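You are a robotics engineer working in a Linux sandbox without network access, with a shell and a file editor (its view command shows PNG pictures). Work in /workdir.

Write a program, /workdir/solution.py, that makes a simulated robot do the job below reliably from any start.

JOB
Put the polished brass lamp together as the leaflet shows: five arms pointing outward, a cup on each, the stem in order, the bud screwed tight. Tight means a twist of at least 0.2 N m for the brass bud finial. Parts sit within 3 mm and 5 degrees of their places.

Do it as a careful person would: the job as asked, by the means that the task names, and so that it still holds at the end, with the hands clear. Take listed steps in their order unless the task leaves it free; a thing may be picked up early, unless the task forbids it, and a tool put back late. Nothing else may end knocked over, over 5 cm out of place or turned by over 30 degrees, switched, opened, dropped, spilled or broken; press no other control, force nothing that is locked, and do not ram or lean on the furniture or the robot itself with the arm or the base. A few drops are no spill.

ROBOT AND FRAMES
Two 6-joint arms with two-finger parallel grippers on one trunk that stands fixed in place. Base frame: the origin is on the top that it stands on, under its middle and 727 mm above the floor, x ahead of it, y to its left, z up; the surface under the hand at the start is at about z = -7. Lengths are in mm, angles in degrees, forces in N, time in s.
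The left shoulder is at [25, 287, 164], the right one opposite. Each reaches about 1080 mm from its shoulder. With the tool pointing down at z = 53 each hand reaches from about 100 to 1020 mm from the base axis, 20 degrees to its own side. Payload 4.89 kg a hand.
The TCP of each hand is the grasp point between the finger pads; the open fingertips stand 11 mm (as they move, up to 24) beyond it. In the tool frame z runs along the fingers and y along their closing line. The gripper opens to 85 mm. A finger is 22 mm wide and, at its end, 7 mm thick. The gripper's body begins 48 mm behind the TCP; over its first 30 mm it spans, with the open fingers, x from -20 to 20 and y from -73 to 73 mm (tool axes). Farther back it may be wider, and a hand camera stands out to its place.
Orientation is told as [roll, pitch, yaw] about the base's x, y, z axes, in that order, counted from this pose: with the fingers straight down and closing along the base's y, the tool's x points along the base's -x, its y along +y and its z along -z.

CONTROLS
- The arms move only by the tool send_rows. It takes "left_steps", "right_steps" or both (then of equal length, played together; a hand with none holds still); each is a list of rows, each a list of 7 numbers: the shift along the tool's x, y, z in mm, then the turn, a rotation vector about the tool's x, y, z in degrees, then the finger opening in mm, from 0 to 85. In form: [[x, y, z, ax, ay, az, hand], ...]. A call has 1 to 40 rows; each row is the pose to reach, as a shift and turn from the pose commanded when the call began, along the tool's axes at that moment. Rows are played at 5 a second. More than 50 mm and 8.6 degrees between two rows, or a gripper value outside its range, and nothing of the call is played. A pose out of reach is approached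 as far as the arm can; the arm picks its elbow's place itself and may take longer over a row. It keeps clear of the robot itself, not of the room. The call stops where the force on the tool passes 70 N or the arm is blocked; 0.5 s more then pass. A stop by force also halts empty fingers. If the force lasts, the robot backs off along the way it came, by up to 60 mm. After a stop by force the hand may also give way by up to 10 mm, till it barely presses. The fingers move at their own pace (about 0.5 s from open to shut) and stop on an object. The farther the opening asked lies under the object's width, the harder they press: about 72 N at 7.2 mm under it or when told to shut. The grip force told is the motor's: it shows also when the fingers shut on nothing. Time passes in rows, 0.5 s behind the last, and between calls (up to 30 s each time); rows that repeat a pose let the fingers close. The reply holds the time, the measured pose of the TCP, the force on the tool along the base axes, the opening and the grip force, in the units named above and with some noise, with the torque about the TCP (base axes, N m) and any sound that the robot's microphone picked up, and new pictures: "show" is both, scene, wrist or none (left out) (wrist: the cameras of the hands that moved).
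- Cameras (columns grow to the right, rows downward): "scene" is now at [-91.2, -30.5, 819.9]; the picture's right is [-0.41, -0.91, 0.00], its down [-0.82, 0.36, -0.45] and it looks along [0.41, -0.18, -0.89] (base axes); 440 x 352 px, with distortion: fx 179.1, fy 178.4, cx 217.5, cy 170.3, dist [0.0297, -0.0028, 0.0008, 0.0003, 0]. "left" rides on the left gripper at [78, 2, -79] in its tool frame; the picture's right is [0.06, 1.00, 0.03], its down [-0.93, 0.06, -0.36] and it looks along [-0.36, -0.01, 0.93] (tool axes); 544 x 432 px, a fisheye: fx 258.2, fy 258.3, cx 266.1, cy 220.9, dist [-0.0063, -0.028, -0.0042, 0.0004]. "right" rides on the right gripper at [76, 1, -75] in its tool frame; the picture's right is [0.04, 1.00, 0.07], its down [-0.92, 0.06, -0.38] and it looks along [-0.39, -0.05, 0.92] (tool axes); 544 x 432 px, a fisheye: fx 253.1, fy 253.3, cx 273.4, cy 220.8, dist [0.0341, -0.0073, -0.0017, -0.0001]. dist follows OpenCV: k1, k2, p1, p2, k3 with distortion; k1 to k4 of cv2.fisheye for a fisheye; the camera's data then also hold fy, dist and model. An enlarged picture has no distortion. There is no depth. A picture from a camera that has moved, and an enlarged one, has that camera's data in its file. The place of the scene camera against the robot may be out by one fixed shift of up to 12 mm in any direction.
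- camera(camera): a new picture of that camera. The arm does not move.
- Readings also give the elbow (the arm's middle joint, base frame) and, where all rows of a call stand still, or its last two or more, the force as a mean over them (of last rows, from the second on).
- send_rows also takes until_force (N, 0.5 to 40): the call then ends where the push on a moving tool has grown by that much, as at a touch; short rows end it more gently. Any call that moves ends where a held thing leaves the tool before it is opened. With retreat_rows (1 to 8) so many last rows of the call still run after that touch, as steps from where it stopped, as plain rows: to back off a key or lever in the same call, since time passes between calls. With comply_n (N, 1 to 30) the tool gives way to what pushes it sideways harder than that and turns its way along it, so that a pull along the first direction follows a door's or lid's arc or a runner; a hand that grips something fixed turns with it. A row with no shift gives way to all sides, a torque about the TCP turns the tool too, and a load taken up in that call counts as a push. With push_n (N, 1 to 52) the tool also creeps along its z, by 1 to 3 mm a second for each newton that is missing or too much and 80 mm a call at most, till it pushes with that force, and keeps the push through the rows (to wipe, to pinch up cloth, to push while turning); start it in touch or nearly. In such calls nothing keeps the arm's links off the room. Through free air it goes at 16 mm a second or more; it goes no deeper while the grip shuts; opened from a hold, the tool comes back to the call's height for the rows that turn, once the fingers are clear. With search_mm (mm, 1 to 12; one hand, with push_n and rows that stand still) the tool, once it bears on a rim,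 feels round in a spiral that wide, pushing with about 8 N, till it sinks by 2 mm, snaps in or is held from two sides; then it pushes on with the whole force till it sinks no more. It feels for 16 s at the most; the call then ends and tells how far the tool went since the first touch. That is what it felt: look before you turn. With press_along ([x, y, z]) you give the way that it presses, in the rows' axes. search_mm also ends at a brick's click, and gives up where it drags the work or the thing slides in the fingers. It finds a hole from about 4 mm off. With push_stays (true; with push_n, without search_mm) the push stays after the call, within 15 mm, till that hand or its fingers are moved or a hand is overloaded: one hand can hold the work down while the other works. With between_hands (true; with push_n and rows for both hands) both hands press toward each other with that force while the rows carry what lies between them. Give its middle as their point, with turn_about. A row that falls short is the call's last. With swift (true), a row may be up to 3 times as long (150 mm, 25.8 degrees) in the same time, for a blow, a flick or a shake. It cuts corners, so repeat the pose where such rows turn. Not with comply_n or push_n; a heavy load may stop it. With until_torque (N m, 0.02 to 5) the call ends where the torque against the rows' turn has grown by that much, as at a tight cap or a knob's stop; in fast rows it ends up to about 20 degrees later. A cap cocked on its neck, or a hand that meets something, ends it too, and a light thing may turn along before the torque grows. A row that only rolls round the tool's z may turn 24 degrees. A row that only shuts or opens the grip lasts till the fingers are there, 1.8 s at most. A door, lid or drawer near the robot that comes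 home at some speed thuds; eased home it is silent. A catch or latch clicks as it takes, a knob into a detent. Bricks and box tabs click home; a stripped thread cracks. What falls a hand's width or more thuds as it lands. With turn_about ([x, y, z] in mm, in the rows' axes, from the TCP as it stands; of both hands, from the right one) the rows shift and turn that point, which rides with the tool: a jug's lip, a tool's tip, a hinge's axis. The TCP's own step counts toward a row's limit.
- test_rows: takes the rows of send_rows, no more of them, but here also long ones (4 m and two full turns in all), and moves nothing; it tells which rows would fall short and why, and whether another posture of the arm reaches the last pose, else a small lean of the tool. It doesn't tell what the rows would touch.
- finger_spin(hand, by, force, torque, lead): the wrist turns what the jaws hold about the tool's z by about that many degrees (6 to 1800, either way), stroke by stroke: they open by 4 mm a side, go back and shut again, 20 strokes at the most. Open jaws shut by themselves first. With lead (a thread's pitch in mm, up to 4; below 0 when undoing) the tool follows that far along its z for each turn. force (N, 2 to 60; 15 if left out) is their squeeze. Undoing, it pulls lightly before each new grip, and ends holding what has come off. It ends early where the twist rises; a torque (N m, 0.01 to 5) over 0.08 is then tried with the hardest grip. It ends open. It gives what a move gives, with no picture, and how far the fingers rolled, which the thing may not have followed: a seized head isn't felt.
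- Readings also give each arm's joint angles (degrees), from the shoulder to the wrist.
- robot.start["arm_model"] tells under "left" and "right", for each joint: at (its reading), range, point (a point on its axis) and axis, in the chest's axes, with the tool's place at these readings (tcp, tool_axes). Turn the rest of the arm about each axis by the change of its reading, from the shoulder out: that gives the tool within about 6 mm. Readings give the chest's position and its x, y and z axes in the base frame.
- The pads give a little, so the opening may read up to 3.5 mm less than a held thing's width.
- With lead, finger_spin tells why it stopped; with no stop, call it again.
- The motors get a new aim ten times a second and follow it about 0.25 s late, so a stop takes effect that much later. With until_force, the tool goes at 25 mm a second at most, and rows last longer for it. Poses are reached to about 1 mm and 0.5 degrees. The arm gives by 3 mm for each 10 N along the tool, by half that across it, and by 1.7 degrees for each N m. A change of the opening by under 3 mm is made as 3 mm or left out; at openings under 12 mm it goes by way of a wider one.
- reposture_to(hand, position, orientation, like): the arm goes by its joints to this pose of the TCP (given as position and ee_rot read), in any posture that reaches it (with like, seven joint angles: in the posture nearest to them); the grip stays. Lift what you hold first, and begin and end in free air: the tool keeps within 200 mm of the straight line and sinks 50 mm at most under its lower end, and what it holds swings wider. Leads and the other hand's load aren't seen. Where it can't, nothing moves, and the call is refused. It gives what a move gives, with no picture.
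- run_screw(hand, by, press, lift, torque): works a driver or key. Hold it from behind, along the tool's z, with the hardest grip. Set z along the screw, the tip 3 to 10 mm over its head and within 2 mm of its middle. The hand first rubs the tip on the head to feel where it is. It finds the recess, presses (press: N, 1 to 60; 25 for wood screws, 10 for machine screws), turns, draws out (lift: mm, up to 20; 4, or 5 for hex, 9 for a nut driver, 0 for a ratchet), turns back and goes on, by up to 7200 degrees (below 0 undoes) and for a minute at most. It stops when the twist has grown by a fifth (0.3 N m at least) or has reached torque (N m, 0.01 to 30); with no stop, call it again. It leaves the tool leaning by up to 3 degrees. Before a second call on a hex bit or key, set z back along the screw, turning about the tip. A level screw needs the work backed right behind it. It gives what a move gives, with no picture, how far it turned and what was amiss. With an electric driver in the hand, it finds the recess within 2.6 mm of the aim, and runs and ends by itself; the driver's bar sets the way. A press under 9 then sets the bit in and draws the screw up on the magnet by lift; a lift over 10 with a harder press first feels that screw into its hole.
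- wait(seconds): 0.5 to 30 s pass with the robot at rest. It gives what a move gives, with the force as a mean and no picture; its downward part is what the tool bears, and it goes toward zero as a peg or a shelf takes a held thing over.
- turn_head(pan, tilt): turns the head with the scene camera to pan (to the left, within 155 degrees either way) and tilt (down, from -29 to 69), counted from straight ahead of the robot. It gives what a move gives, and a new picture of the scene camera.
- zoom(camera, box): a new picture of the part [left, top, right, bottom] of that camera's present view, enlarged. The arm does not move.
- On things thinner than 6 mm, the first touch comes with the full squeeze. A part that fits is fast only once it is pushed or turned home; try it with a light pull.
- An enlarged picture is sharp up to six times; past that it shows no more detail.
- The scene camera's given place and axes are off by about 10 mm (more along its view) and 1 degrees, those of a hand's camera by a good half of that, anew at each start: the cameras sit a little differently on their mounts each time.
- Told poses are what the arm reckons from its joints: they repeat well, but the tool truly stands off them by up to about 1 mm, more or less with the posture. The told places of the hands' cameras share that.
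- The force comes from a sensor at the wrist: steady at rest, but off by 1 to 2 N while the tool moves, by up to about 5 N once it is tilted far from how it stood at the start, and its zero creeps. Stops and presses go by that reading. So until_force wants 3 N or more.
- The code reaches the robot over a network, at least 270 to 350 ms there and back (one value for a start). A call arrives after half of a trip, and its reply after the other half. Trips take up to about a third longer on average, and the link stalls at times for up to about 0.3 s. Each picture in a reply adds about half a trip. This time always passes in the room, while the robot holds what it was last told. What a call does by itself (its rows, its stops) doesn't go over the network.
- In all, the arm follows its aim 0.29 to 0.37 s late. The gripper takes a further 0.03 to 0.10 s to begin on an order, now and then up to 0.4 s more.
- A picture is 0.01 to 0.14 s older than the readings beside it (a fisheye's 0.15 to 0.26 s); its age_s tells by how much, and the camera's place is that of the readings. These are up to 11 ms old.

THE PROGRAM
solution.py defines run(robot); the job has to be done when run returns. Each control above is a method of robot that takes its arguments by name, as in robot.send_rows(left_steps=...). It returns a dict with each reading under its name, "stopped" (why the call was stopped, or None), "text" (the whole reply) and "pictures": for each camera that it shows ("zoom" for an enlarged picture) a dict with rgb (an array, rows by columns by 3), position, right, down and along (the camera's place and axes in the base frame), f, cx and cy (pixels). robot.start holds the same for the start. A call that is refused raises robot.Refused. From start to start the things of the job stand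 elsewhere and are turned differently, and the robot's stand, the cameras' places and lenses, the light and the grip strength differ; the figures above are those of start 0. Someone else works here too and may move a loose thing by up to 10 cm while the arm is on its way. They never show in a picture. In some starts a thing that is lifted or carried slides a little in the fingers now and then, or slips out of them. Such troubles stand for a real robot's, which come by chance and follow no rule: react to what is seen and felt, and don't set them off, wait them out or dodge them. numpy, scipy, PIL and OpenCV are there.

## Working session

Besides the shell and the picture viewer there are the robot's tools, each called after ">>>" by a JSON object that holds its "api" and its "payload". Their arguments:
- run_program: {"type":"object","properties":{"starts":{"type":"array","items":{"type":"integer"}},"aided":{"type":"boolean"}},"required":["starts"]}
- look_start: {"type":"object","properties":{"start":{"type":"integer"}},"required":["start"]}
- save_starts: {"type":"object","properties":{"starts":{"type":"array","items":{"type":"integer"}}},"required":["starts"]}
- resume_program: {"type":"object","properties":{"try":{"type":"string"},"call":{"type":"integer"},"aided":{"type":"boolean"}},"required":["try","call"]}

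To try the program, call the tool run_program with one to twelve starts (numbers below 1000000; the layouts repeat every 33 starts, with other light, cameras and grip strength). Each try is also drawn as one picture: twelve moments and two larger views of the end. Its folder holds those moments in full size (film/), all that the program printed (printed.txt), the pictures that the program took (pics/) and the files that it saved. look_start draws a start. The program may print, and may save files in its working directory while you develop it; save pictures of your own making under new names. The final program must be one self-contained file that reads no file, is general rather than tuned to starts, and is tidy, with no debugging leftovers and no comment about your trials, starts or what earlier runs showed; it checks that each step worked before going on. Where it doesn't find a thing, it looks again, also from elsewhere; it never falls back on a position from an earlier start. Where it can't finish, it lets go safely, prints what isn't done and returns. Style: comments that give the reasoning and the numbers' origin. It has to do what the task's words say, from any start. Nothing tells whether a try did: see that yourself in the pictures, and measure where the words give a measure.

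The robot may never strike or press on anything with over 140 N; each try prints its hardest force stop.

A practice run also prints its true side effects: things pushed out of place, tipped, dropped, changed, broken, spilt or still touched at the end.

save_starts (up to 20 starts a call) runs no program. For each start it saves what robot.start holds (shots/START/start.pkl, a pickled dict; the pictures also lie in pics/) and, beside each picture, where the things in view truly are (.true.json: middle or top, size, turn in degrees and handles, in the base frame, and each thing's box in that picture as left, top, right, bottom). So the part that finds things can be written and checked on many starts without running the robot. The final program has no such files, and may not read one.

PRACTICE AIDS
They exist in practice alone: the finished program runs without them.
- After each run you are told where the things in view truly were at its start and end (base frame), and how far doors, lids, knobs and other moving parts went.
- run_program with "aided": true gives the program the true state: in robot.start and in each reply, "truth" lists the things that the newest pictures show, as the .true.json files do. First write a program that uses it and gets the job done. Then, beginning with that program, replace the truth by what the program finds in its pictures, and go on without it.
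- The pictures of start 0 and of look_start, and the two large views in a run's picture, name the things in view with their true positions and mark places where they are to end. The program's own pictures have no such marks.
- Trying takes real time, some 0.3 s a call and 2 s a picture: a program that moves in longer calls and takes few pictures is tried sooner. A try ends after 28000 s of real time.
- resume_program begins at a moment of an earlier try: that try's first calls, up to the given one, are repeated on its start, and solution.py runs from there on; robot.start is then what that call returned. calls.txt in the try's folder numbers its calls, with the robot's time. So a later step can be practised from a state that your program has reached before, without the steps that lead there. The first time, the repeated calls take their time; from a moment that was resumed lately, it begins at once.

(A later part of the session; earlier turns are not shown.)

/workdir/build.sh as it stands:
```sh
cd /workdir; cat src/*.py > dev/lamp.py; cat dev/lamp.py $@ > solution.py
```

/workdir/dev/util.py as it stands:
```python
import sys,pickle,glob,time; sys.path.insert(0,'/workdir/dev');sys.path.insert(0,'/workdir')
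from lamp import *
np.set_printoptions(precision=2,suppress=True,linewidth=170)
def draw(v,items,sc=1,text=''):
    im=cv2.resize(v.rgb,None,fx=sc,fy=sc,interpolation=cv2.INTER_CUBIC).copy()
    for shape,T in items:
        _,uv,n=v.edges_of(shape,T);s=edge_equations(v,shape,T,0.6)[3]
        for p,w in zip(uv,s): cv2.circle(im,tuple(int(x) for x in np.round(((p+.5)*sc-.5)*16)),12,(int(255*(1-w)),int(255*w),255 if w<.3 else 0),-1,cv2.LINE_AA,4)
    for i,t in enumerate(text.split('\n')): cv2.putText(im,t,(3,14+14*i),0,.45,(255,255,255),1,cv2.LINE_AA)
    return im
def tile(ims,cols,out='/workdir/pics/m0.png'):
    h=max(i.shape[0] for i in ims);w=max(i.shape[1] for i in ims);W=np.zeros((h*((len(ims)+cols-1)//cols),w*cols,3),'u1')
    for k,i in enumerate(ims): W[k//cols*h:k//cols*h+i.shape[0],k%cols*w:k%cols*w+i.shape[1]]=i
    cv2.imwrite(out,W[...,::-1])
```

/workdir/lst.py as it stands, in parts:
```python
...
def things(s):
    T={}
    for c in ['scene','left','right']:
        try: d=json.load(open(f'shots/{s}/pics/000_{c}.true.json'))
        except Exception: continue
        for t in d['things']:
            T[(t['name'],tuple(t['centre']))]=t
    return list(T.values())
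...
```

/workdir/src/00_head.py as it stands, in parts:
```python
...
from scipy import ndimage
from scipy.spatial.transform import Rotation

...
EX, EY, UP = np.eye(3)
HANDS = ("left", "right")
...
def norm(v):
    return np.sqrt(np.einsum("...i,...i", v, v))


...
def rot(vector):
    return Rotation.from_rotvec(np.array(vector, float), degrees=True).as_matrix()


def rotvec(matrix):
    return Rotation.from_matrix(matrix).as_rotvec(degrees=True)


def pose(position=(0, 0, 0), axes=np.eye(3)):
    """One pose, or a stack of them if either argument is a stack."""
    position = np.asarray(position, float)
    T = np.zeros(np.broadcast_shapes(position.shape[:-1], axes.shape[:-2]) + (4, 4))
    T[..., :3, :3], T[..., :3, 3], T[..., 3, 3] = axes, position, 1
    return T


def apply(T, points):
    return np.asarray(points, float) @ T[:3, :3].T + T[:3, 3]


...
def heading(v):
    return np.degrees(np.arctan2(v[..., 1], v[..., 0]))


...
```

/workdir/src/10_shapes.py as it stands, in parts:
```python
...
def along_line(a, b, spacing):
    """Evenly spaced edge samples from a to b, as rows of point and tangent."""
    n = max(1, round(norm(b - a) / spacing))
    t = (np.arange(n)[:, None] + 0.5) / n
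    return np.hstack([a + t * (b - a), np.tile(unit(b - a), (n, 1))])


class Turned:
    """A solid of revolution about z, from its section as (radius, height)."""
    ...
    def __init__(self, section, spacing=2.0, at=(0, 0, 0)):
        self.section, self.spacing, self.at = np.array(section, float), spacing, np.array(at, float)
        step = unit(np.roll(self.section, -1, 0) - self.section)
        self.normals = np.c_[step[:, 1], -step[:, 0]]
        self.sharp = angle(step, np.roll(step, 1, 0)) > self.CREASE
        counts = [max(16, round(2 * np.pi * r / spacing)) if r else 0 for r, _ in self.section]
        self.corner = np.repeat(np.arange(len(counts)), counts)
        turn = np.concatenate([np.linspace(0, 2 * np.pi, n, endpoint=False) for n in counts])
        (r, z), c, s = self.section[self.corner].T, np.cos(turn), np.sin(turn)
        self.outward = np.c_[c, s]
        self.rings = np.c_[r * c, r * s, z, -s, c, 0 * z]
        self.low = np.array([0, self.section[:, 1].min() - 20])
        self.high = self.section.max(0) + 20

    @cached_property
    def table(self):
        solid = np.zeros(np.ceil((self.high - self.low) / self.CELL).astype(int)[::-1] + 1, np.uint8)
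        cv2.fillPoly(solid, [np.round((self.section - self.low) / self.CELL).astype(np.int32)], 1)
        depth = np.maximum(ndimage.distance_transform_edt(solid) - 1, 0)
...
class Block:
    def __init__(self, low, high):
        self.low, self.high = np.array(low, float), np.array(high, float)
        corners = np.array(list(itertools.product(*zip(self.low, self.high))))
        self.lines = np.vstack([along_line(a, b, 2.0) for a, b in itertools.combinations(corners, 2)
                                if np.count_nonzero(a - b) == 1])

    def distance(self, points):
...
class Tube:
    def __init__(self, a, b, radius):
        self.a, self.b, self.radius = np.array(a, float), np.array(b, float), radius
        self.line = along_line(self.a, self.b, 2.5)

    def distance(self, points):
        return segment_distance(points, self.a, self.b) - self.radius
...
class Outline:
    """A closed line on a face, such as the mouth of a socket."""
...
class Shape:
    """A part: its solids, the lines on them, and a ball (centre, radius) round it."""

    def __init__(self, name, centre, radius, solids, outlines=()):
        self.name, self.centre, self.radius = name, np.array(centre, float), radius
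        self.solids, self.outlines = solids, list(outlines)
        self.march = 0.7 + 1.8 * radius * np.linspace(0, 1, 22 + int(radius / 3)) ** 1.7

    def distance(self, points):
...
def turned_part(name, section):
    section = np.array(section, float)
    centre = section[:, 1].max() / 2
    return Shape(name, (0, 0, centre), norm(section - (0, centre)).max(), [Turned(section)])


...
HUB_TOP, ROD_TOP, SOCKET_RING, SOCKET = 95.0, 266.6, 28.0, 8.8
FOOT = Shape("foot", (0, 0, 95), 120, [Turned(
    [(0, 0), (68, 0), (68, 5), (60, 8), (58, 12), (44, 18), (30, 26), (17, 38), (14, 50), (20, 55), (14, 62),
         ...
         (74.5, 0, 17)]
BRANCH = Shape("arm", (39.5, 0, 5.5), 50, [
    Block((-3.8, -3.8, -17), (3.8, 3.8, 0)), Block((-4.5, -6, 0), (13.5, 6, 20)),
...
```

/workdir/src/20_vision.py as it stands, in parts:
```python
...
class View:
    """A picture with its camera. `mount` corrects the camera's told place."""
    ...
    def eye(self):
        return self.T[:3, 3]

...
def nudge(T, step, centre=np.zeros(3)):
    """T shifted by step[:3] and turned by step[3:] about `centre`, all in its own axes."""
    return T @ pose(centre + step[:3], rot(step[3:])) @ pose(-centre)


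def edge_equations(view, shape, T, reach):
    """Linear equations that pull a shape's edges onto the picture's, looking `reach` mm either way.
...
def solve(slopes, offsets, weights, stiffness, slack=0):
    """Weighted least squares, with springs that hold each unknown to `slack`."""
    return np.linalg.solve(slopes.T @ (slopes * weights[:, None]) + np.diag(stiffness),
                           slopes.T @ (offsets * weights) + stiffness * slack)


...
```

View /workdir/start0/pics/000_scene.png

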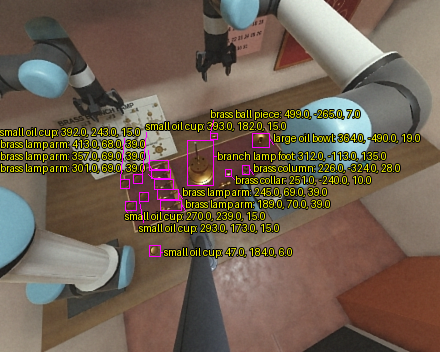

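```bash
cd /workdir && cat lst.py && python3 lst.py 0 2 && cat dev/e4.py && cat dev/ortho.py && ls runs/008_start2 runs/008_start2/film
```

```text
import json,pickle,sys
def things(s):
    T={}
    for c in ['scene','left','right']:
        try: d=json.load(open(f'shots/{s}/pics/000_{c}.true.json'))
        except Exception: continue
        for t in d['things']:
            T[(t['name'],tuple(t['centre']))]=t
    return list(T.values())
if __name__=='__main__':
  for s in sys.argv[1:]:
    d=pickle.load(open(f'shots/{s}/start.pkl','rb'))
    print('==',s,d['left_position'],d['right_position'],d['head pan, tilt'])
    for t in things(s): print('  ',t['name'],t['centre'],t['size'],t['yaw'],t['tilt'],t['foot_top_z'],{k:v for k,v in t.items() if k not in('name','centre','size','yaw','tilt','foot_top_z','box')})
== 0 [539.1, 155.5, 293.6] [487.5, -276.9, 381.6] [-23.9, 63.1]
   branch lamp foot [312.0, -113.0, 135.0] [136.0, 136.0, 267.0] -118.0 0 [2.0, 268.0] {}
   brass lamp arm [189.0, 70.0, 39.0] [88.0, 18.0, 48.0] 90.0 2 [13.0, 65.0] {}
   brass lamp arm [245.0, 69.0, 39.0] [88.0, 18.0, 48.0] 90.0 2 [14.0, 65.0] {}
   brass lamp arm [301.0, 69.0, 39.0] [88.0, 18.0, 48.0] 90.0 2 [13.0, 65.0] {}
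   brass lamp arm [357.0, 69.0, 39.0] [88.0, 18.0, 48.0] 90.0 3 [13.0, 65.0] {}
   brass lamp arm [413.0, 68.0, 39.0] [88.0, 18.0, 48.0] 90.0 2 [13.0, 65.0] {}
   small oil cup [47.0, 184.0, 6.0] [40.0, 40.0, 26.0] -101.0 0 [-7.0, 19.0] {}
   small oil cup [270.0, 239.0, 15.0] [40.0, 40.0, 26.0] -53.0 0 [2.0, 28.0] {}
   small oil cup [293.0, 173.0, 15.0] [40.0, 40.0, 26.0] -161.0 0 [2.0, 28.0] {}
   small oil cup [392.0, 243.0, 15.0] [40.0, 40.0, 26.0] -122.0 0 [2.0, 28.0] {}
   small oil cup [393.0, 182.0, 15.0] [40.0, 40.0, 26.0] -177.0 0 [2.0, 28.0] {}
   brass bell piece [164.0, -576.0, 13.0] [40.0, 40.0, 26.0] 83.0 25 [-8.0, 34.0] {}
   brass ball piece [499.0, -265.0, 7.0] [38.0, 38.0, 28.0] 95.0 0 [-7.0, 21.0] {}
   brass column [226.0, -324.0, 28.0] [30.0, 30.0, 52.0] -26.0 0 [2.0, 54.0] {}
   large oil bowl [364.0, -490.0, 19.0] [94.0, 94.0, 34.0] 18.0 0 [2.0, 36.0] {}
   brass collar [251.0, -240.0, 10.0] [32.0, 32.0, 16.0] 11.0 0 [2.0, 18.0] {}
== 2 [471.7, 493.2, 388.9] [383.2, 62.6, 385.3] [1.2, 61.5]
   branch lamp foot [325.0, -5.0, 142.0] [136.0, 136.0, 267.0] -80.0 0 [8.0, 275.0] {}
   brass lamp arm [192.0, 223.0, 45.0] [88.0, 18.0, 48.0] 92.0 4 [18.0, 72.0] {}
   brass lamp arm [248.0, 225.0, 45.0] [88.0, 18.0, 48.0] 92.0 4 [18.0, 72.0] {}
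   brass lamp arm [304.0, 227.0, 45.0] [88.0, 18.0, 48.0] 92.0 4 [18.0, 72.0] {}
   brass lamp arm [360.0, 230.0, 45.0] [88.0, 18.0, 48.0] 92.0 4 [18.0, 72.0] {}
   brass lamp arm [415.0, 232.0, 45.0] [88.0, 18.0, 48.0] 92.0 4 [18.0, 72.0] {}
   small oil cup [75.0, 297.0, 12.0] [40.0, 40.0, 26.0] 157.0 0 [-1.0, 25.0] {}
   small oil cup [193.0, -368.0, 21.0] [40.0, 40.0, 26.0] 28.0 0 [8.0, 34.0] {}
   small oil cup [326.0, 403.0, 21.0] [40.0, 40.0, 26.0] 21.0 0 [8.0, 34.0] {}
   small oil cup [412.0, 386.0, 21.0] [40.0, 40.0, 26.0] 26.0 0 [8.0, 34.0] {}
   small oil cup [285.0, 304.0, 21.0] [40.0, 40.0, 26.0] -112.0 0 [8.0, 34.0] {}
   brass bell piece [355.0, 140.0, 21.0] [40.0, 40.0, 26.0] 52.0 0 [8.0, 34.0] {}
   brass ball piece [206.0, 98.0, 22.0] [38.0, 38.0, 28.0] 131.0 0 [8.0, 36.0] {}
   brass column [317.0, -259.0, 34.0] [30.0, 30.0, 52.0] 131.0 0 [8.0, 60.0] {}
   large oil bowl [420.0, -350.0, 25.0] [94.0, 94.0, 34.0] -98.0 0 [8.0, 42.0] {}
   brass collar [197.0, 1.0, 16.0] [32.0, 32.0, 16.0] -13.0 0 [8.0, 24.0] {}
def run(robot):
    b=Bot(robot);t=time.time();F=np.array([325,-5,8.])
    def look(h,p,yaw,tilt,via=True):
        if via:
            T=b.T(h);T[2,3]=max(T[2,3],340);b.move(h,T)
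            b.move(h,tool([p[0],p[1],max(340,p[2])],yaw,tilt))
        r=b.move(h,tool(p,yaw,tilt),hold=2);b.say(h)
        print('   ',[l for l in r['text'].split('\n') if not l.startswith(('left_','right_','chest','head','time'))])
        b.zoom(h,F+[0,0,90],62,'hub');b.zoom(h,F+[0,0,260],20,'tip')
    look('right',[325,-130,100],90,-45);b.zoom('right',F+[0,0,50],80,'side')
    look('right',[325,-100,250],90,-30)
    look('right',[250,-60,330],30,0)
    look('right',[325,-60,320],-80,40)
    look('right',[390,-40,300],150,-20)
    b.zoom('right',[-20,0,100],200,'pole')
    look('right',[250,-5,310],0,-25)
    look('right',[130,-130,180],90,0);b.zoom('right',[132,-72,14],42,'bud')
    b.move('right',tool([132,-10,110],90,0),hold=2);b.zoom('right',[132,-72,14],42,'bud')
    b.move('right',tool([132,-130,340],90,0))
    b.move('right',tool([200,-200,350],130,-50),hold=2);b.snap('right','pole');b.say('right')
    b.move('right',tool([400,-400,380],40,0))
    b.move('left',tool([200,200,350],-130,-50),hold=2);b.snap('left','pole');b.say('left')
    look('left',[325,90,250],-90,-30)
    look('left',[250,60,330],-30,0)
    look('left',[325,50,320],80,40)
    look('left',[390,40,300],-150,-20)
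    look('left',[250,-5,310],0,-25)
    def show(name,xy,z,yaw,open_,dz=25,rad=30):
        b.move('left',tool([*xy,360],yaw,0),gap=open_)
        b.move('left',tool([*xy,z+40],yaw,0))
        r=b.move('left',tool([*xy,z],yaw,0),step=15);b.say('left',name+' down')
        b.grip('left',0);b.say('left',name+' grip')
        b.move('left',tool([*xy,385],yaw,0));b.say('left',name+' up')
        b.move('left',tool([400,60,400],-90,0))
        b.move('right',tool([400,-50,400],90,-55),hold=2)
        b.zoom('right',[400,60,400-dz],rad,name+' side')
        b.zoom('left',[400,60,400-dz],rad,name+' own')
        b.move('left',tool([400,60,400],-90,-50),hold=2)
        b.zoom('right',[400,40,385],rad+5,name+' under')
        b.move('left',tool([*xy,385],yaw,0))
        b.move('left',tool([*xy,z+30],yaw,0))
        b.move('left',tool([*xy,z+0.5],yaw,0),step=10,until_force=10);b.say('left',name+' back')
        b.grip('left',open_)
        b.move('left',tool([*xy,340],yaw,0))
    show('bell',[355,140],8+26,0,55,dz=12)
    show('cup',[412,386],34+12,-90,55,dz=25)
    G=tool([350,200,250],-60,-25)
    for k in range(3):
        b.move('left',tool([380,300,300],-30*k,0))
        for i in range(4):
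            b.move('left',G,hold=1);D=np.linalg.inv(G)@b.T('left');print(i,D[:3,3].round(2),rotvec(D[:3,:3]).round(2))
        for i in range(2):
            b.grip('left',55);D=np.linalg.inv(G)@b.T('left');print('still',D[:3,3].round(2),rotvec(D[:3,:3]).round(2))
    for i in range(8):
        b.call('send_rows',left_steps=[[0.25,0,0,0,0,0,55]]);D=np.linalg.inv(G)@b.T('left');print('step',D[:3,3].round(2),rotvec(D[:3,:3]).round(2))
    r=robot.test_rows(left_steps=[[300,0,0,0,0,0,55],[0,0,200,0,0,0,55],[0,0,900,0,0,0,55]]);print(r)
    b.save();print(time.time()-t)
import sys; sys.path.insert(0,'/workdir');sys.path.insert(0,'/workdir/dev')
from base0 import *
from lst import things
def proj(p,P):
    q=(P-p['position'])@np.c_[p['right'],p['down'],p['along']]
    x,y,z=q[...,0],q[...,1],q[...,2]
    if p.get('model')=='fisheye':
        r=np.hypot(x,y)+1e-9;t=np.arctan2(r,z);k=p['dist'];td=t*(1+k[0]*t**2+k[1]*t**4+k[2]*t**6+k[3]*t**8)
        a,b=x/r*td,y/r*td;ok=t<1.05
    else:
        ok=z>1;a,b=x/z,y/z
        if 'dist' in p:
            k1,k2,p1,p2,k3=p['dist'];r2=a*a+b*b;g=1+k1*r2+k2*r2**2+k3*r2**3;ok&=r2<3.5
            a,b=a*g+2*p1*a*b+p2*(r2+2*a*a),b*g+p1*(r2+2*b*b)+2*p2*a*b
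    u=p['cx']+p['f']*a;v=p['cy']+p.get('fy',p['f'])*b
    return np.where(ok,u,-99).astype('f4'),np.where(ok,v,-99).astype('f4')
def rackframe(T):
    arms=[t for t in T if 'arm' in t['name']];C=np.array([a['centre'] for a in arms]);d=C[-1]-C[0]
    z0=[t for t in T if 'foot' in t['name']][0]['foot_top_z'][0]
    return pose([*C.mean(0)[:2],z0],rot([0,0,np.degrees(np.arctan2(d[1],d[0]))]))
if __name__=='__main__':
    xs=np.arange(700,-700,-1.5);ys=np.arange(900,-1700,-1.5)
    G=np.stack([*np.meshgrid(xs,ys,indexing='ij'),np.full((len(xs),len(ys)),-9.)],-1)
    ims=[];pts=[]
    for s in range(33):
        T=things(s);F=rackframe(T);d=pickle.load(open(f'shots/{s}/start.pkl','rb'));p=d['pictures']['scene']
        u,v=proj(p,G@F[:3,:3].T+F[:3,3]);ims.append(cv2.remap(p['rgb'],u,v,cv2.INTER_LINEAR))
        I=np.linalg.inv(F)
        for t in T: pts.append((t['name'],I[:3,:3]@t['centre']+I[:3,3]))
        for n,P in (('L',[60,420,0]),('R',[60,-420,0]),('P',[0,0,0])): pts.append((n,I[:3,:3]@P+I[:3,3]))
    A=np.array(ims);m=(A.sum(-1)>0).sum(0)[...,None];im=np.clip(A.sum(0,dtype='f4')/np.maximum(m,1)*1.4,0,255).astype('u1')
    for x in range(-600,701,100):
        r=int((700-x)/1.5);im[r,::4]=0;cv2.putText(im,str(x),(0,r),0,.5,(255,255,0))
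    for y in range(-1600,901,100):
        c=int((900-y)/1.5);im[::4,c]=0;cv2.putText(im,str(y),(c,12),0,.4,(255,255,0))
    for n,P in pts:
        col={'small oil cup':(0,255,0),'branch lamp foot':(255,0,0),'large oil bowl':(0,255,255),'L':(0,0,255),'R':(255,0,255),'P':(0,0,0)}.get(n,(255,255,255))
        cv2.circle(im,(int((900-P[1])/1.5),int((700-P[0])/1.5)),2,col,-1)
    cv2.imwrite('pics/m0.png',im[...,::-1])
runs/008_start2:
calls.txt
film
film.png
log.pkl
pics
printed.txt
solution.py

runs/008_start2/film:
00_0s.png
01_20s.png
02_34s.png
03_56s.png
04_70s.png
05_89s.png
06_104s.png
07_127s.png
08_143s.png
09_169s.png
10_189s.png
11_216s.png
```

```bash
cd /workdir && python3 - <<'E'
import sys;sys.path.insert(0,'dev')
from lst import things
import numpy as np,pickle
rows=[]
for s in range(33):
    T=things(s);f=[t for t in T if 'foot' in t['name']][0]
    d=sorted((round(float(np.hypot(*(np.array(t['centre'][:2])-f['centre'][:2])))),t['name'].split()[-1] if 'piece' not in t['name'] else t['name'].split()[1]) for t in T if t is not f)
    L=[t for t in T if 'foot' not in t['name'] and 'arm' not in t['name']]
    g=min((np.hypot(*(np.array(a['centre'][:2])-b['centre'][:2]))-a['size'][0]/2-b['size'][0]/2) for a in L for b in L if a is not b)
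    print(s,f['centre'][:2],d[:3],'min gap',round(g),len(T),[(t['name'].split()[1],t['tilt']) for t in L if t['tilt']>3 and 'bud' not in t['name']])
d=pickle.load(open('shots/0/start.pkl','rb'));print(d.keys());print(d['arm_model']['right'])
E
ls pics | head -50
```

```text
0 [312.0, -113.0] [(141, 'collar'), (182, 'arm'), (187, 'arm')] min gap 21 16 [('bell', 25)]
1 [235.0, -19.0] [(133, 'column'), (202, 'ball'), (243, 'arm')] min gap 35 16 [('oil', 63), ('column', 90)]
2 [325.0, -5.0] [(128, 'collar'), (148, 'bell'), (157, 'ball')] min gap 48 16 []
3 [314.0, -148.0] [(133, 'collar'), (133, 'cup'), (143, 'cup')] min gap 48 16 [('bell', 24)]
4 [222.0, -45.0] [(183, 'arm'), (184, 'arm'), (202, 'arm')] min gap 22 16 [('column', 90)]
5 [251.0, -73.0] [(142, 'cup'), (150, 'cup'), (216, 'ball')] min gap 16 16 []
6 [263.0, 510.0] [(165, 'bell'), (252, 'cup'), (260, 'arm')] min gap 4 16 [('oil', 62)]
7 [244.0, -145.0] [(147, 'collar'), (149, 'column'), (175, 'cup')] min gap 18 16 []
8 [357.0, -38.0] [(150, 'cup'), (161, 'arm'), (163, 'cup')] min gap 35 16 []
9 [361.0, -29.0] [(108, 'cup'), (119, 'cup'), (131, 'bell')] min gap 19 16 []
10 [314.0, -47.0] [(149, 'ball'), (157, 'bell'), (198, 'arm')] min gap 41 16 [('collar', 26)]
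11 [483.0, 484.0] [(116, 'ball'), (137, 'arm'), (143, 'bell')] min gap 17 16 []
12 [214.0, -69.0] [(162, 'cup'), (189, 'collar'), (221, 'column')] min gap 24 16 []
13 [288.0, 57.0] [(152, 'cup'), (159, 'collar'), (193, 'cup')] min gap 6 16 [('oil', 62)]
14 [359.0, -160.0] [(105, 'collar'), (125, 'cup'), (206, 'bowl')] min gap 26 16 [('oil', 63)]
15 [299.0, -200.0] [(165, 'cup'), (203, 'column'), (205, 'bowl')] min gap 48 16 []
16 [312.0, -58.0] [(171, 'arm'), (178, 'arm'), (180, 'collar')] min gap 13 16 [('oil', 63)]
17 [212.0, -35.0] [(182, 'finial'), (187, 'arm'), (189, 'arm')] min gap 43 16 [('oil', 63), ('oil', 63), ('column', 90)]
18 [313.0, -112.0] [(128, 'cup'), (149, 'collar'), (181, 'ball')] min gap 25 16 []
19 [336.0, -97.0] [(167, 'cup'), (185, 'cup'), (189, 'collar')] min gap 78 16 [('oil', 63), ('bell', 16), ('collar', 26)]
20 [310.0, -53.0] [(160, 'cup'), (187, 'ball'), (225, 'collar')] min gap 43 16 [('oil', 63), ('ball', 11), ('column', 90)]
21 [167.0, 18.0] [(158, 'arm'), (171, 'arm'), (187, 'collar')] min gap 17 16 [('bell', 17)]
22 [247.0, -57.0] [(151, 'cup'), (176, 'column'), (203, 'arm')] min gap 59 16 [('oil', 62)]
23 [293.0, 82.0] [(116, 'cup'), (227, 'cup'), (232, 'arm')] min gap 63 16 [('oil', 63)]
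24 [211.0, -56.0] [(130, 'cup'), (165, 'arm'), (165, 'column')] min gap 68 16 [('bell', 18)]
25 [337.0, -51.0] [(189, 'arm'), (189, 'ball'), (191, 'arm')] min gap 18 16 []
26 [296.0, -141.0] [(178, 'cup'), (189, 'cup'), (243, 'collar')] min gap 27 16 [('oil', 62)]
27 [347.0, -36.0] [(121, 'collar'), (210, 'cup'), (211, 'arm')] min gap 27 16 []
28 [341.0, 19.0] [(152, 'cup'), (157, 'collar'), (184, 'ball')] min gap 35 16 [('oil', 63), ('ball', 46)]
29 [330.0, 3.0] [(115, 'cup'), (137, 'cup'), (173, 'collar')] min gap 28 16 []
30 [224.0, -141.0] [(140, 'collar'), (144, 'cup'), (175, 'cup')] min gap 24 16 []
31 [316.0, -115.0] [(190, 'cup'), (225, 'collar'), (244, 'arm')] min gap 14 16 [('oil', 63)]
32 [342.0, -131.0] [(130, 'ball'), (142, 'collar'), (217, 'bell')] min gap 22 16 []
dict_keys(['stopped', 'text', 'time', 'left_position', 'left_ee_rot', 'left_ft_force', 'left_wrist_torque', 'left_finger_gap', 'left_finger_force', 'left_joint angles', 'left_elbow', 'right_position', 'right_ee_rot', 'right_ft_force', 'right_wrist_torque', 'right_finger_gap', 'right_finger_force', 'right_joint angles', 'right_elbow', 'chest position', 'chest axes', 'head pan, tilt', 'pictures', 'arm_model'])
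{'at': [1.21, -8.15, 0.0, 92.48, 84.44, 90.0, 1.14], 'range': [[-170.0, 170.0], [-95.0, 112.0], [0.0, 0.0], [2.0, 164.0], [-66.0, 273.0], [-170.0, 170.0], [-175.0, 175.0]], 'point': [[60.0, -420.0, 0.0], [57.1, -282.0, 0.0], [57.1, -282.0, 0.0], [-0.4, -414.3, 420.7], [389.6, -406.0, 459.5], [387.0, -279.1, 459.5], [487.1, -277.0, 359.7]], 'axis': [[0.0, 0.0, 1.0], [-0.0211, 0.9998, 0.0], [0.0, 0.0, 0.0], [-0.0211, 0.9998, 0.0], [0.0211, -0.9998, 0.0], [-0.9998, -0.0211, -0.0018], [0.0018, 0.0, -1.0]], 'slides': [False, False, False, False, False, False, False], 'tcp': [487.4, -277.0, 217.6], 'tool_axes': [[-1.0, -0.0013, -0.0018], [-0.0013, 1.0, 0.0], [0.0018, 0.0, -1.0]]}
m0.png
m1.png
```

```bash
cd /workdir && python3 - <<'E'
import pickle,cv2,numpy as np,sys
sys.path.insert(0,'dev')
from util import *
for r in ('005_start1','006_start2','008_start2'):
    log=pickle.load(open(f'runs/{r}/log.pkl','rb'))
    print(r,[(i,e['tag']) for i,e in enumerate(log)])
log=pickle.load(open('runs/008_start2/log.pkl','rb'))
ims=[e['pic']['rgb'] for e in log if e['tag'] in('side','bell side','bell own','cup side','cup own')]+[log[3]['pic']['rgb']]
tile(ims,3)
E
cat dev/side2.py | head -30
```

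```text
005_start1 [(0, ''), (1, ''), (2, ''), (3, ''), (4, ''), (5, ''), (6, ''), (7, ''), (8, ''), (9, ''), (10, ''), (11, ''), (12, ''), (13, ''), (14, ''), (15, ''), (16, ''), (17, ''), (18, ''), (19, '')]
006_start2 [(0, 'column side'), (1, 'column under'), (2, 'bowl side'), (3, 'bowl under'), (4, 'collar side'), (5, 'collar under'), (6, 'ball side'), (7, 'ball under'), (8, 'bell side'), (9, 'bell own'), (10, 'bell under'), (11, 'cup side'), (12, 'cup under'), (13, 'arm side'), (14, 'arm own'), (15, 'arm front'), (16, 'arm peg'), (17, 'arm pin'), (18, 'arm under'), (19, 'hand side'), (20, 'hand back'), (21, 'hand back 40'), (22, 'hand front 10')]
008_start2 [(0, 'hub'), (1, 'tip'), (2, 'side'), (3, 'hub'), (4, 'tip'), (5, 'hub'), (6, 'tip'), (7, 'hub'), (8, 'tip'), (9, 'hub'), (10, 'tip'), (11, 'pole'), (12, 'hub'), (13, 'tip'), (14, 'hub'), (15, 'bud'), (16, 'bud'), (17, 'pole'), (18, 'pole'), (19, 'hub'), (20, 'tip'), (21, 'hub'), (22, 'tip'), (23, 'hub'), (24, 'tip'), (25, 'hub'), (26, 'tip'), (27, 'hub'), (28, 'tip'), (29, 'bell side'), (30, 'bell own'), (31, 'bell under'), (32, 'cup side'), (33, 'cup own'), (34, 'cup under')]
from ortho import *
log=pickle.load(open('runs/008_start2/log.pkl','rb'))
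def rect(p,c,ex,ez,x0,x1,z0,z1,sc,step=5):
    xs=np.arange(int((x1-x0)*sc))/sc+x0;zs=z1-np.arange(int((z1-z0)*sc))/sc
    X,Zz=np.meshgrid(xs,zs);P=np.array(c)+X[...,None]*np.array(ex)+Zz[...,None]*np.array(ez)
    u,v=proj(p,P);im=cv2.remap(p['rgb'],u,v,cv2.INTER_CUBIC);im=(255*(im/255.)**.7).astype('u1')
    for x in range(x0,x1,step):
        im[::5,int((x-x0)*sc)]=(0,255,255);cv2.putText(im,str(x),(int((x-x0)*sc),12),0,.4,(0,0,255))
    for z in range(z1,z0,-step):
        im[int((z1-z)*sc),::5]=(0,255,255);cv2.putText(im,str(z),(0,int((z1-z)*sc)),0,.4,(0,0,255))
    return im
if __name__=='__main__':
  L={e['tag']:e for e in log}
  L6={e['tag']:e for e in pickle.load(open('runs/006_start2/log.pkl','rb'))}
  X=[1,0,0];Y=[0,1,0]
  a=np.hstack([rect(L['cup side']['pic'],L['cup side']['TL'][:3,3],X,Z,-25,25,-60,10,12),rect(L['bud']['pic'],[132,-72,14],X,[0,-1,0],-25,25,-35,35,12),rect(L['side']['pic'],[325,-5,8],X,Z,-10,80,-16,110,840/126,10)])
  poles=[e for e in log if e['tag']=='pole']
  b=np.hstack([rect(L6['arm pin']['pic'],L6['arm pin']['TR'][:3,3],X,Z,20,95,-65,0,12),rect(poles[1]['pic'],[0,0,0],X,Z,-300,150,-30,750,1,50),rect(poles[2]['pic'],[0,0,0],X,Z,-300,150,-30,750,1,50)])
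  c=np.hstack([rect(L6['arm side']['pic'],L6['arm side']['TR'][:3,3],X,Z,-15,95,-65,0,10),rect(L6['arm front']['pic'],L6['arm front']['TR'][:3,3]+[0,70,0],X,Z,-35,35,-65,0,10)])
  cv2.imwrite('pics/m0.png',np.vstack([a,b,c])[...,::-1])
```

View /workdir/pics/m0.png

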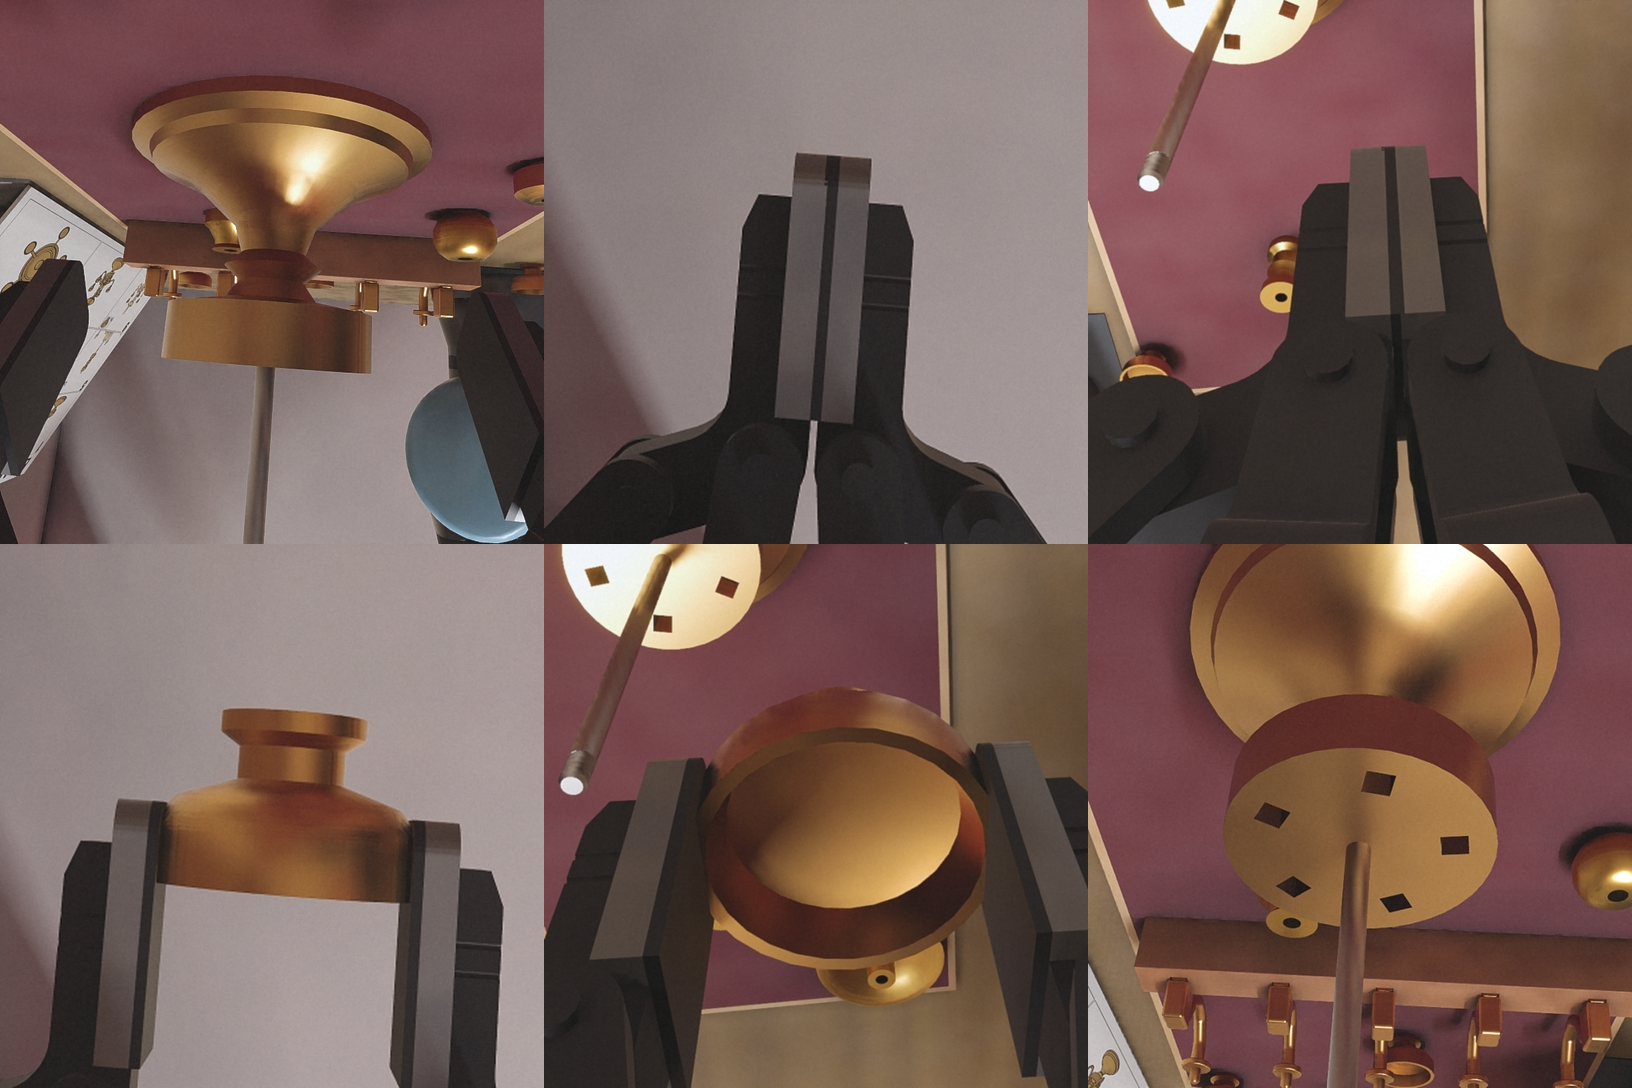

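```bash
cd /workdir && python3 - <<'E'
import re
s=open('src/10_shapes.py').read()
s=s.replace('''        self.high = self.section.max(0) + 20

    @cached_property
    def table''','''        self.high = self.section.max(0) + 20
        lines = np.vstack([along_line(*np.insert(pair, 1, 0, 1), 8)[:, :3] for pair in zip(section, section[1:])])
        self.skin = np.vstack([self.rings[::4, :3], lines]) + self.at

    @cached_property
    def table''')
s=s.replace('''        corners = np.array(list(itertools.product(*zip(self.low, self.high))))
        self.lines = np.vstack([along_line(a, b, 2.0) for a, b in itertools.combinations(corners, 2)
                                if np.count_nonzero(a - b) == 1])
''','''        self.skin = np.array(list(itertools.product(*zip(self.low, self.high))))

    @cached_property
    def lines(self):
        return np.vstack([along_line(a, b, 2.0) for a, b in itertools.combinations(self.skin, 2)
                          if np.count_nonzero(a - b) == 1])
''')
s=s.replace('''        self.line = along_line(self.a, self.b, 2.5)
''','''        self.line = along_line(self.a, self.b, 2.5)
        self.skin = np.vstack([end + radius * side * np.eye(3) for end in (self.a, self.b) for side in (1, -1)])
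''')
s=s.replace('''    def __init__(self, name, centre, radius, solids, outlines=()):
        self.name, self.centre, self.radius = name, np.array(centre, float), radius
        self.solids, self.outlines = solids, list(outlines)
        self.march = 0.7 + 1.8 * radius * np.linspace(0, 1, 22 + int(radius / 3)) ** 1.7
''','''    def __init__(self, name, solids, outlines=()):
        self.name, self.solids, self.outlines = name, solids, list(outlines)
        self.skin = np.vstack([s.skin for s in solids])
        self.centre = (self.skin.min(0) + self.skin.max(0)) / 2
        if len(solids) == 1 and isinstance(solids[0], Turned):
            self.centre[:2] = 0
        self.height, self.radius = self.skin[:, 2].max(), norm(self.skin - self.centre).max()
        self.march = 0.7 + min(1.8 * self.radius, 110) * np.linspace(0, 1, 32) ** 1.7
''')
s=s.replace('''    section = np.array(section, float)
    centre = section[:, 1].max() / 2
    return Shape(name, (0, 0, centre), norm(section - (0, centre)).max(), [Turned(section)])''','''    return Shape(name, [Turned(section)])''')
s=s.replace('Shape("foot", (0, 0, 95), 120, [','Shape("foot", [').replace('Shape("arm", (39.5, 0, 5.5), 50, [','Shape("arm", [')
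s=s.replace("zip(section, section[1:])])","zip(self.section, self.section[1:])])")
open('src/10_shapes.py','w').write(s)
h=open('src/00_head.py').read()
h=h.replace("from scipy.spatial.transform import Rotation","from scipy.spatial.distance import cdist\nfrom scipy.spatial.transform import Rotation")
open('src/00_head.py','w').write(h)
E
cat > dev/t2.py <<'E'
# fit foot dimensions together with the mounts
from util import *
log=pickle.load(open('runs/008_start2/log.pkl','rb'))
names='hubr hub0 hub1 ring sock top rod cham base1 r2 z2'.split()
def foot(p):
    hubr,hub0,hub1,ring,sock,top,rod,cham,b1,r2,z2=p
    return Shape("foot",[Turned([(0,0),(68,0),(68,b1),(r2+1,b1+3),(r2,z2),(44,18),(30,26),(17,38),(14,50),(20,55),(14,62),(18,hub0),(hubr,hub0),(hubr,hub1),(rod,hub1),(rod,top-cham),(rod-cham,top),(0,top)],3.0)],
      [Outline(apply(pose(axes=rot(72*k*UP))@pose((ring,0,hub1)),sock/2*np.array([(1,1,0),(-1,1,0),(-1,-1,0),(1,-1,0)])),1.5) for k in range(5)])
p=np.array([43,72,96,30,8.6,266.6,4,1,5,58,12])
V={h:[View(e['pic']) for i,e in enumerate(log) if e['hand']==h and e['tag'] in('hub','tip','side') and i not in(1,14)] for h in HANDS}
T={h:pose([325,-5,8.3],rot(-98*UP)) for h in HANDS};M={h:np.eye(4) for h in HANDS}
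def align(F,reaches):
    sc=[]
    for h in HANDS:
      for reach in reaches:
        for v in V[h]: v.T=v.told@M[h]
        a,b,o,s=map(np.concatenate,zip(*(edge_equations(v,F,T[h],reach) for v in V[h])))
        st=solve(np.c_[a,b],o,s/reach**2,1/np.array([20,20,20,1e-3,1e-3,20,10,10,10,1,1,1.])**2)
        T[h]=nudge(T[h],st[:6],F.centre);M[h]=nudge(M[h],st[6:])
      sc.append(s.mean())
    return sc
def score(F,reach):
    return np.concatenate([edge_equations(v,F,T[h],reach)[3] for h in HANDS for v in V[h]]).mean()
align(foot(p),(10,10,8,6,5,4,3,2))
for reach in (3,3,2,2,2,1.5,1.5,1,1,1):
    for i in range(len(p)):
        ds=np.array([-.4,-.15,0,.15,.4])*reach;sc=[score(foot(p+d*np.eye(len(p))[i]),reach) for d in ds];p[i]+=ds[np.argmax(sc)]
    print(align(foot(p),(reach,)*3),dict(zip(names,p.round(2).tolist())))
for h in HANDS: print(h,T[h][:3,3],heading(T[h][:,0]),M[h][:3,3],rotvec(M[h][:3,:3]))
tile([draw(v,[(foot(p),T[h])]) for h in HANDS for v in V[h][:4]],4)
E
sh build.sh; time python3 dev/t2.py
```

```text
[np.float64(0.9166727731189187), np.float64(0.89039590324239)] {'hubr': 43.0, 'hub0': 73.2, 'hub1': 96.45, 'ring': 30.0, 'sock': 8.15, 'top': 265.4, 'rod': 4.0, 'cham': 1.0, 'base1': 3.8, 'r2': 58.45, 'z2': 12.45}
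[np.float64(0.9189671513878401), np.float64(0.8946808935920012)] {'hubr': 43.0, 'hub0': 74.4, 'hub1': 96.45, 'ring': 30.0, 'sock': 8.15, 'top': 264.95, 'rod': 4.0, 'cham': 1.0, 'base1': 3.8, 'r2': 58.45, 'z2': 12.45}
[np.float64(0.9072548220738041), np.float64(0.8739236415963151)] {'hubr': 43.0, 'hub0': 74.4, 'hub1': 96.45, 'ring': 30.0, 'sock': 8.45, 'top': 264.95, 'rod': 4.0, 'cham': 1.0, 'base1': 4.1, 'r2': 58.45, 'z2': 12.45}
[np.float64(0.9074969132130145), np.float64(0.8740586448240476)] {'hubr': 43.0, 'hub0': 74.4, 'hub1': 96.45, 'ring': 30.0, 'sock': 8.45, 'top': 264.95, 'rod': 4.0, 'cham': 1.0, 'base1': 4.1, 'r2': 58.45, 'z2': 12.75}
[np.float64(0.9075176780769438), np.float64(0.8740625347541775)] {'hubr': 43.0, 'hub0': 74.4, 'hub1': 96.45, 'ring': 30.0, 'sock': 8.45, 'top': 264.95, 'rod': 4.0, 'cham': 1.0, 'base1': 4.1, 'r2': 58.45, 'z2': 12.75}
[np.float64(0.8933587663851706), np.float64(0.8543139478450874)] {'hubr': 43.0, 'hub0': 74.4, 'hub1': 96.45, 'ring': 30.0, 'sock': 8.45, 'top': 264.95, 'rod': 4.0, 'cham': 1.0, 'base1': 4.1, 'r2': 58.22, 'z2': 12.52}
[np.float64(0.892900860135186), np.float64(0.8544959864500983)] {'hubr': 43.0, 'hub0': 74.4, 'hub1': 96.45, 'ring': 30.0, 'sock': 8.45, 'top': 264.95, 'rod': 4.0, 'cham': 1.0, 'base1': 4.1, 'r2': 58.22, 'z2': 12.3}
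[np.float64(0.8577802465894797), np.float64(0.8072309937272155)] {'hubr': 43.0, 'hub0': 74.4, 'hub1': 96.45, 'ring': 30.0, 'sock': 8.45, 'top': 264.95, 'rod': 3.85, 'cham': 0.85, 'base1': 4.1, 'r2': 58.22, 'z2': 12.45}
[np.float64(0.8575549458885522), np.float64(0.8072277305329356)] {'hubr': 43.0, 'hub0': 74.4, 'hub1': 96.45, 'ring': 30.0, 'sock': 8.45, 'top': 264.95, 'rod': 3.85, 'cham': 0.85, 'base1': 4.1, 'r2': 58.22, 'z2': 12.45}
[np.float64(0.8578035216368164), np.float64(0.8073452105479565)] {'hubr': 43.0, 'hub0': 74.4, 'hub1': 96.45, 'ring': 30.0, 'sock': 8.45, 'top': 264.95, 'rod': 3.85, 'cham': 0.85, 'base1': 4.1, 'r2': 58.22, 'z2': 12.45}
left [325.31  -5.72   9.8 ] -98.08423572652462 [-3.68  1.    6.52] [-0.4  -0.16 -0.35]
right [324.78  -5.5   10.07] -98.14754420361561 [ -2.11  -0.62 -13.25] [-0.18  0.06 -0.18]
real	1m8.651s
user	1m8.499s
sys	0m0.336s
```

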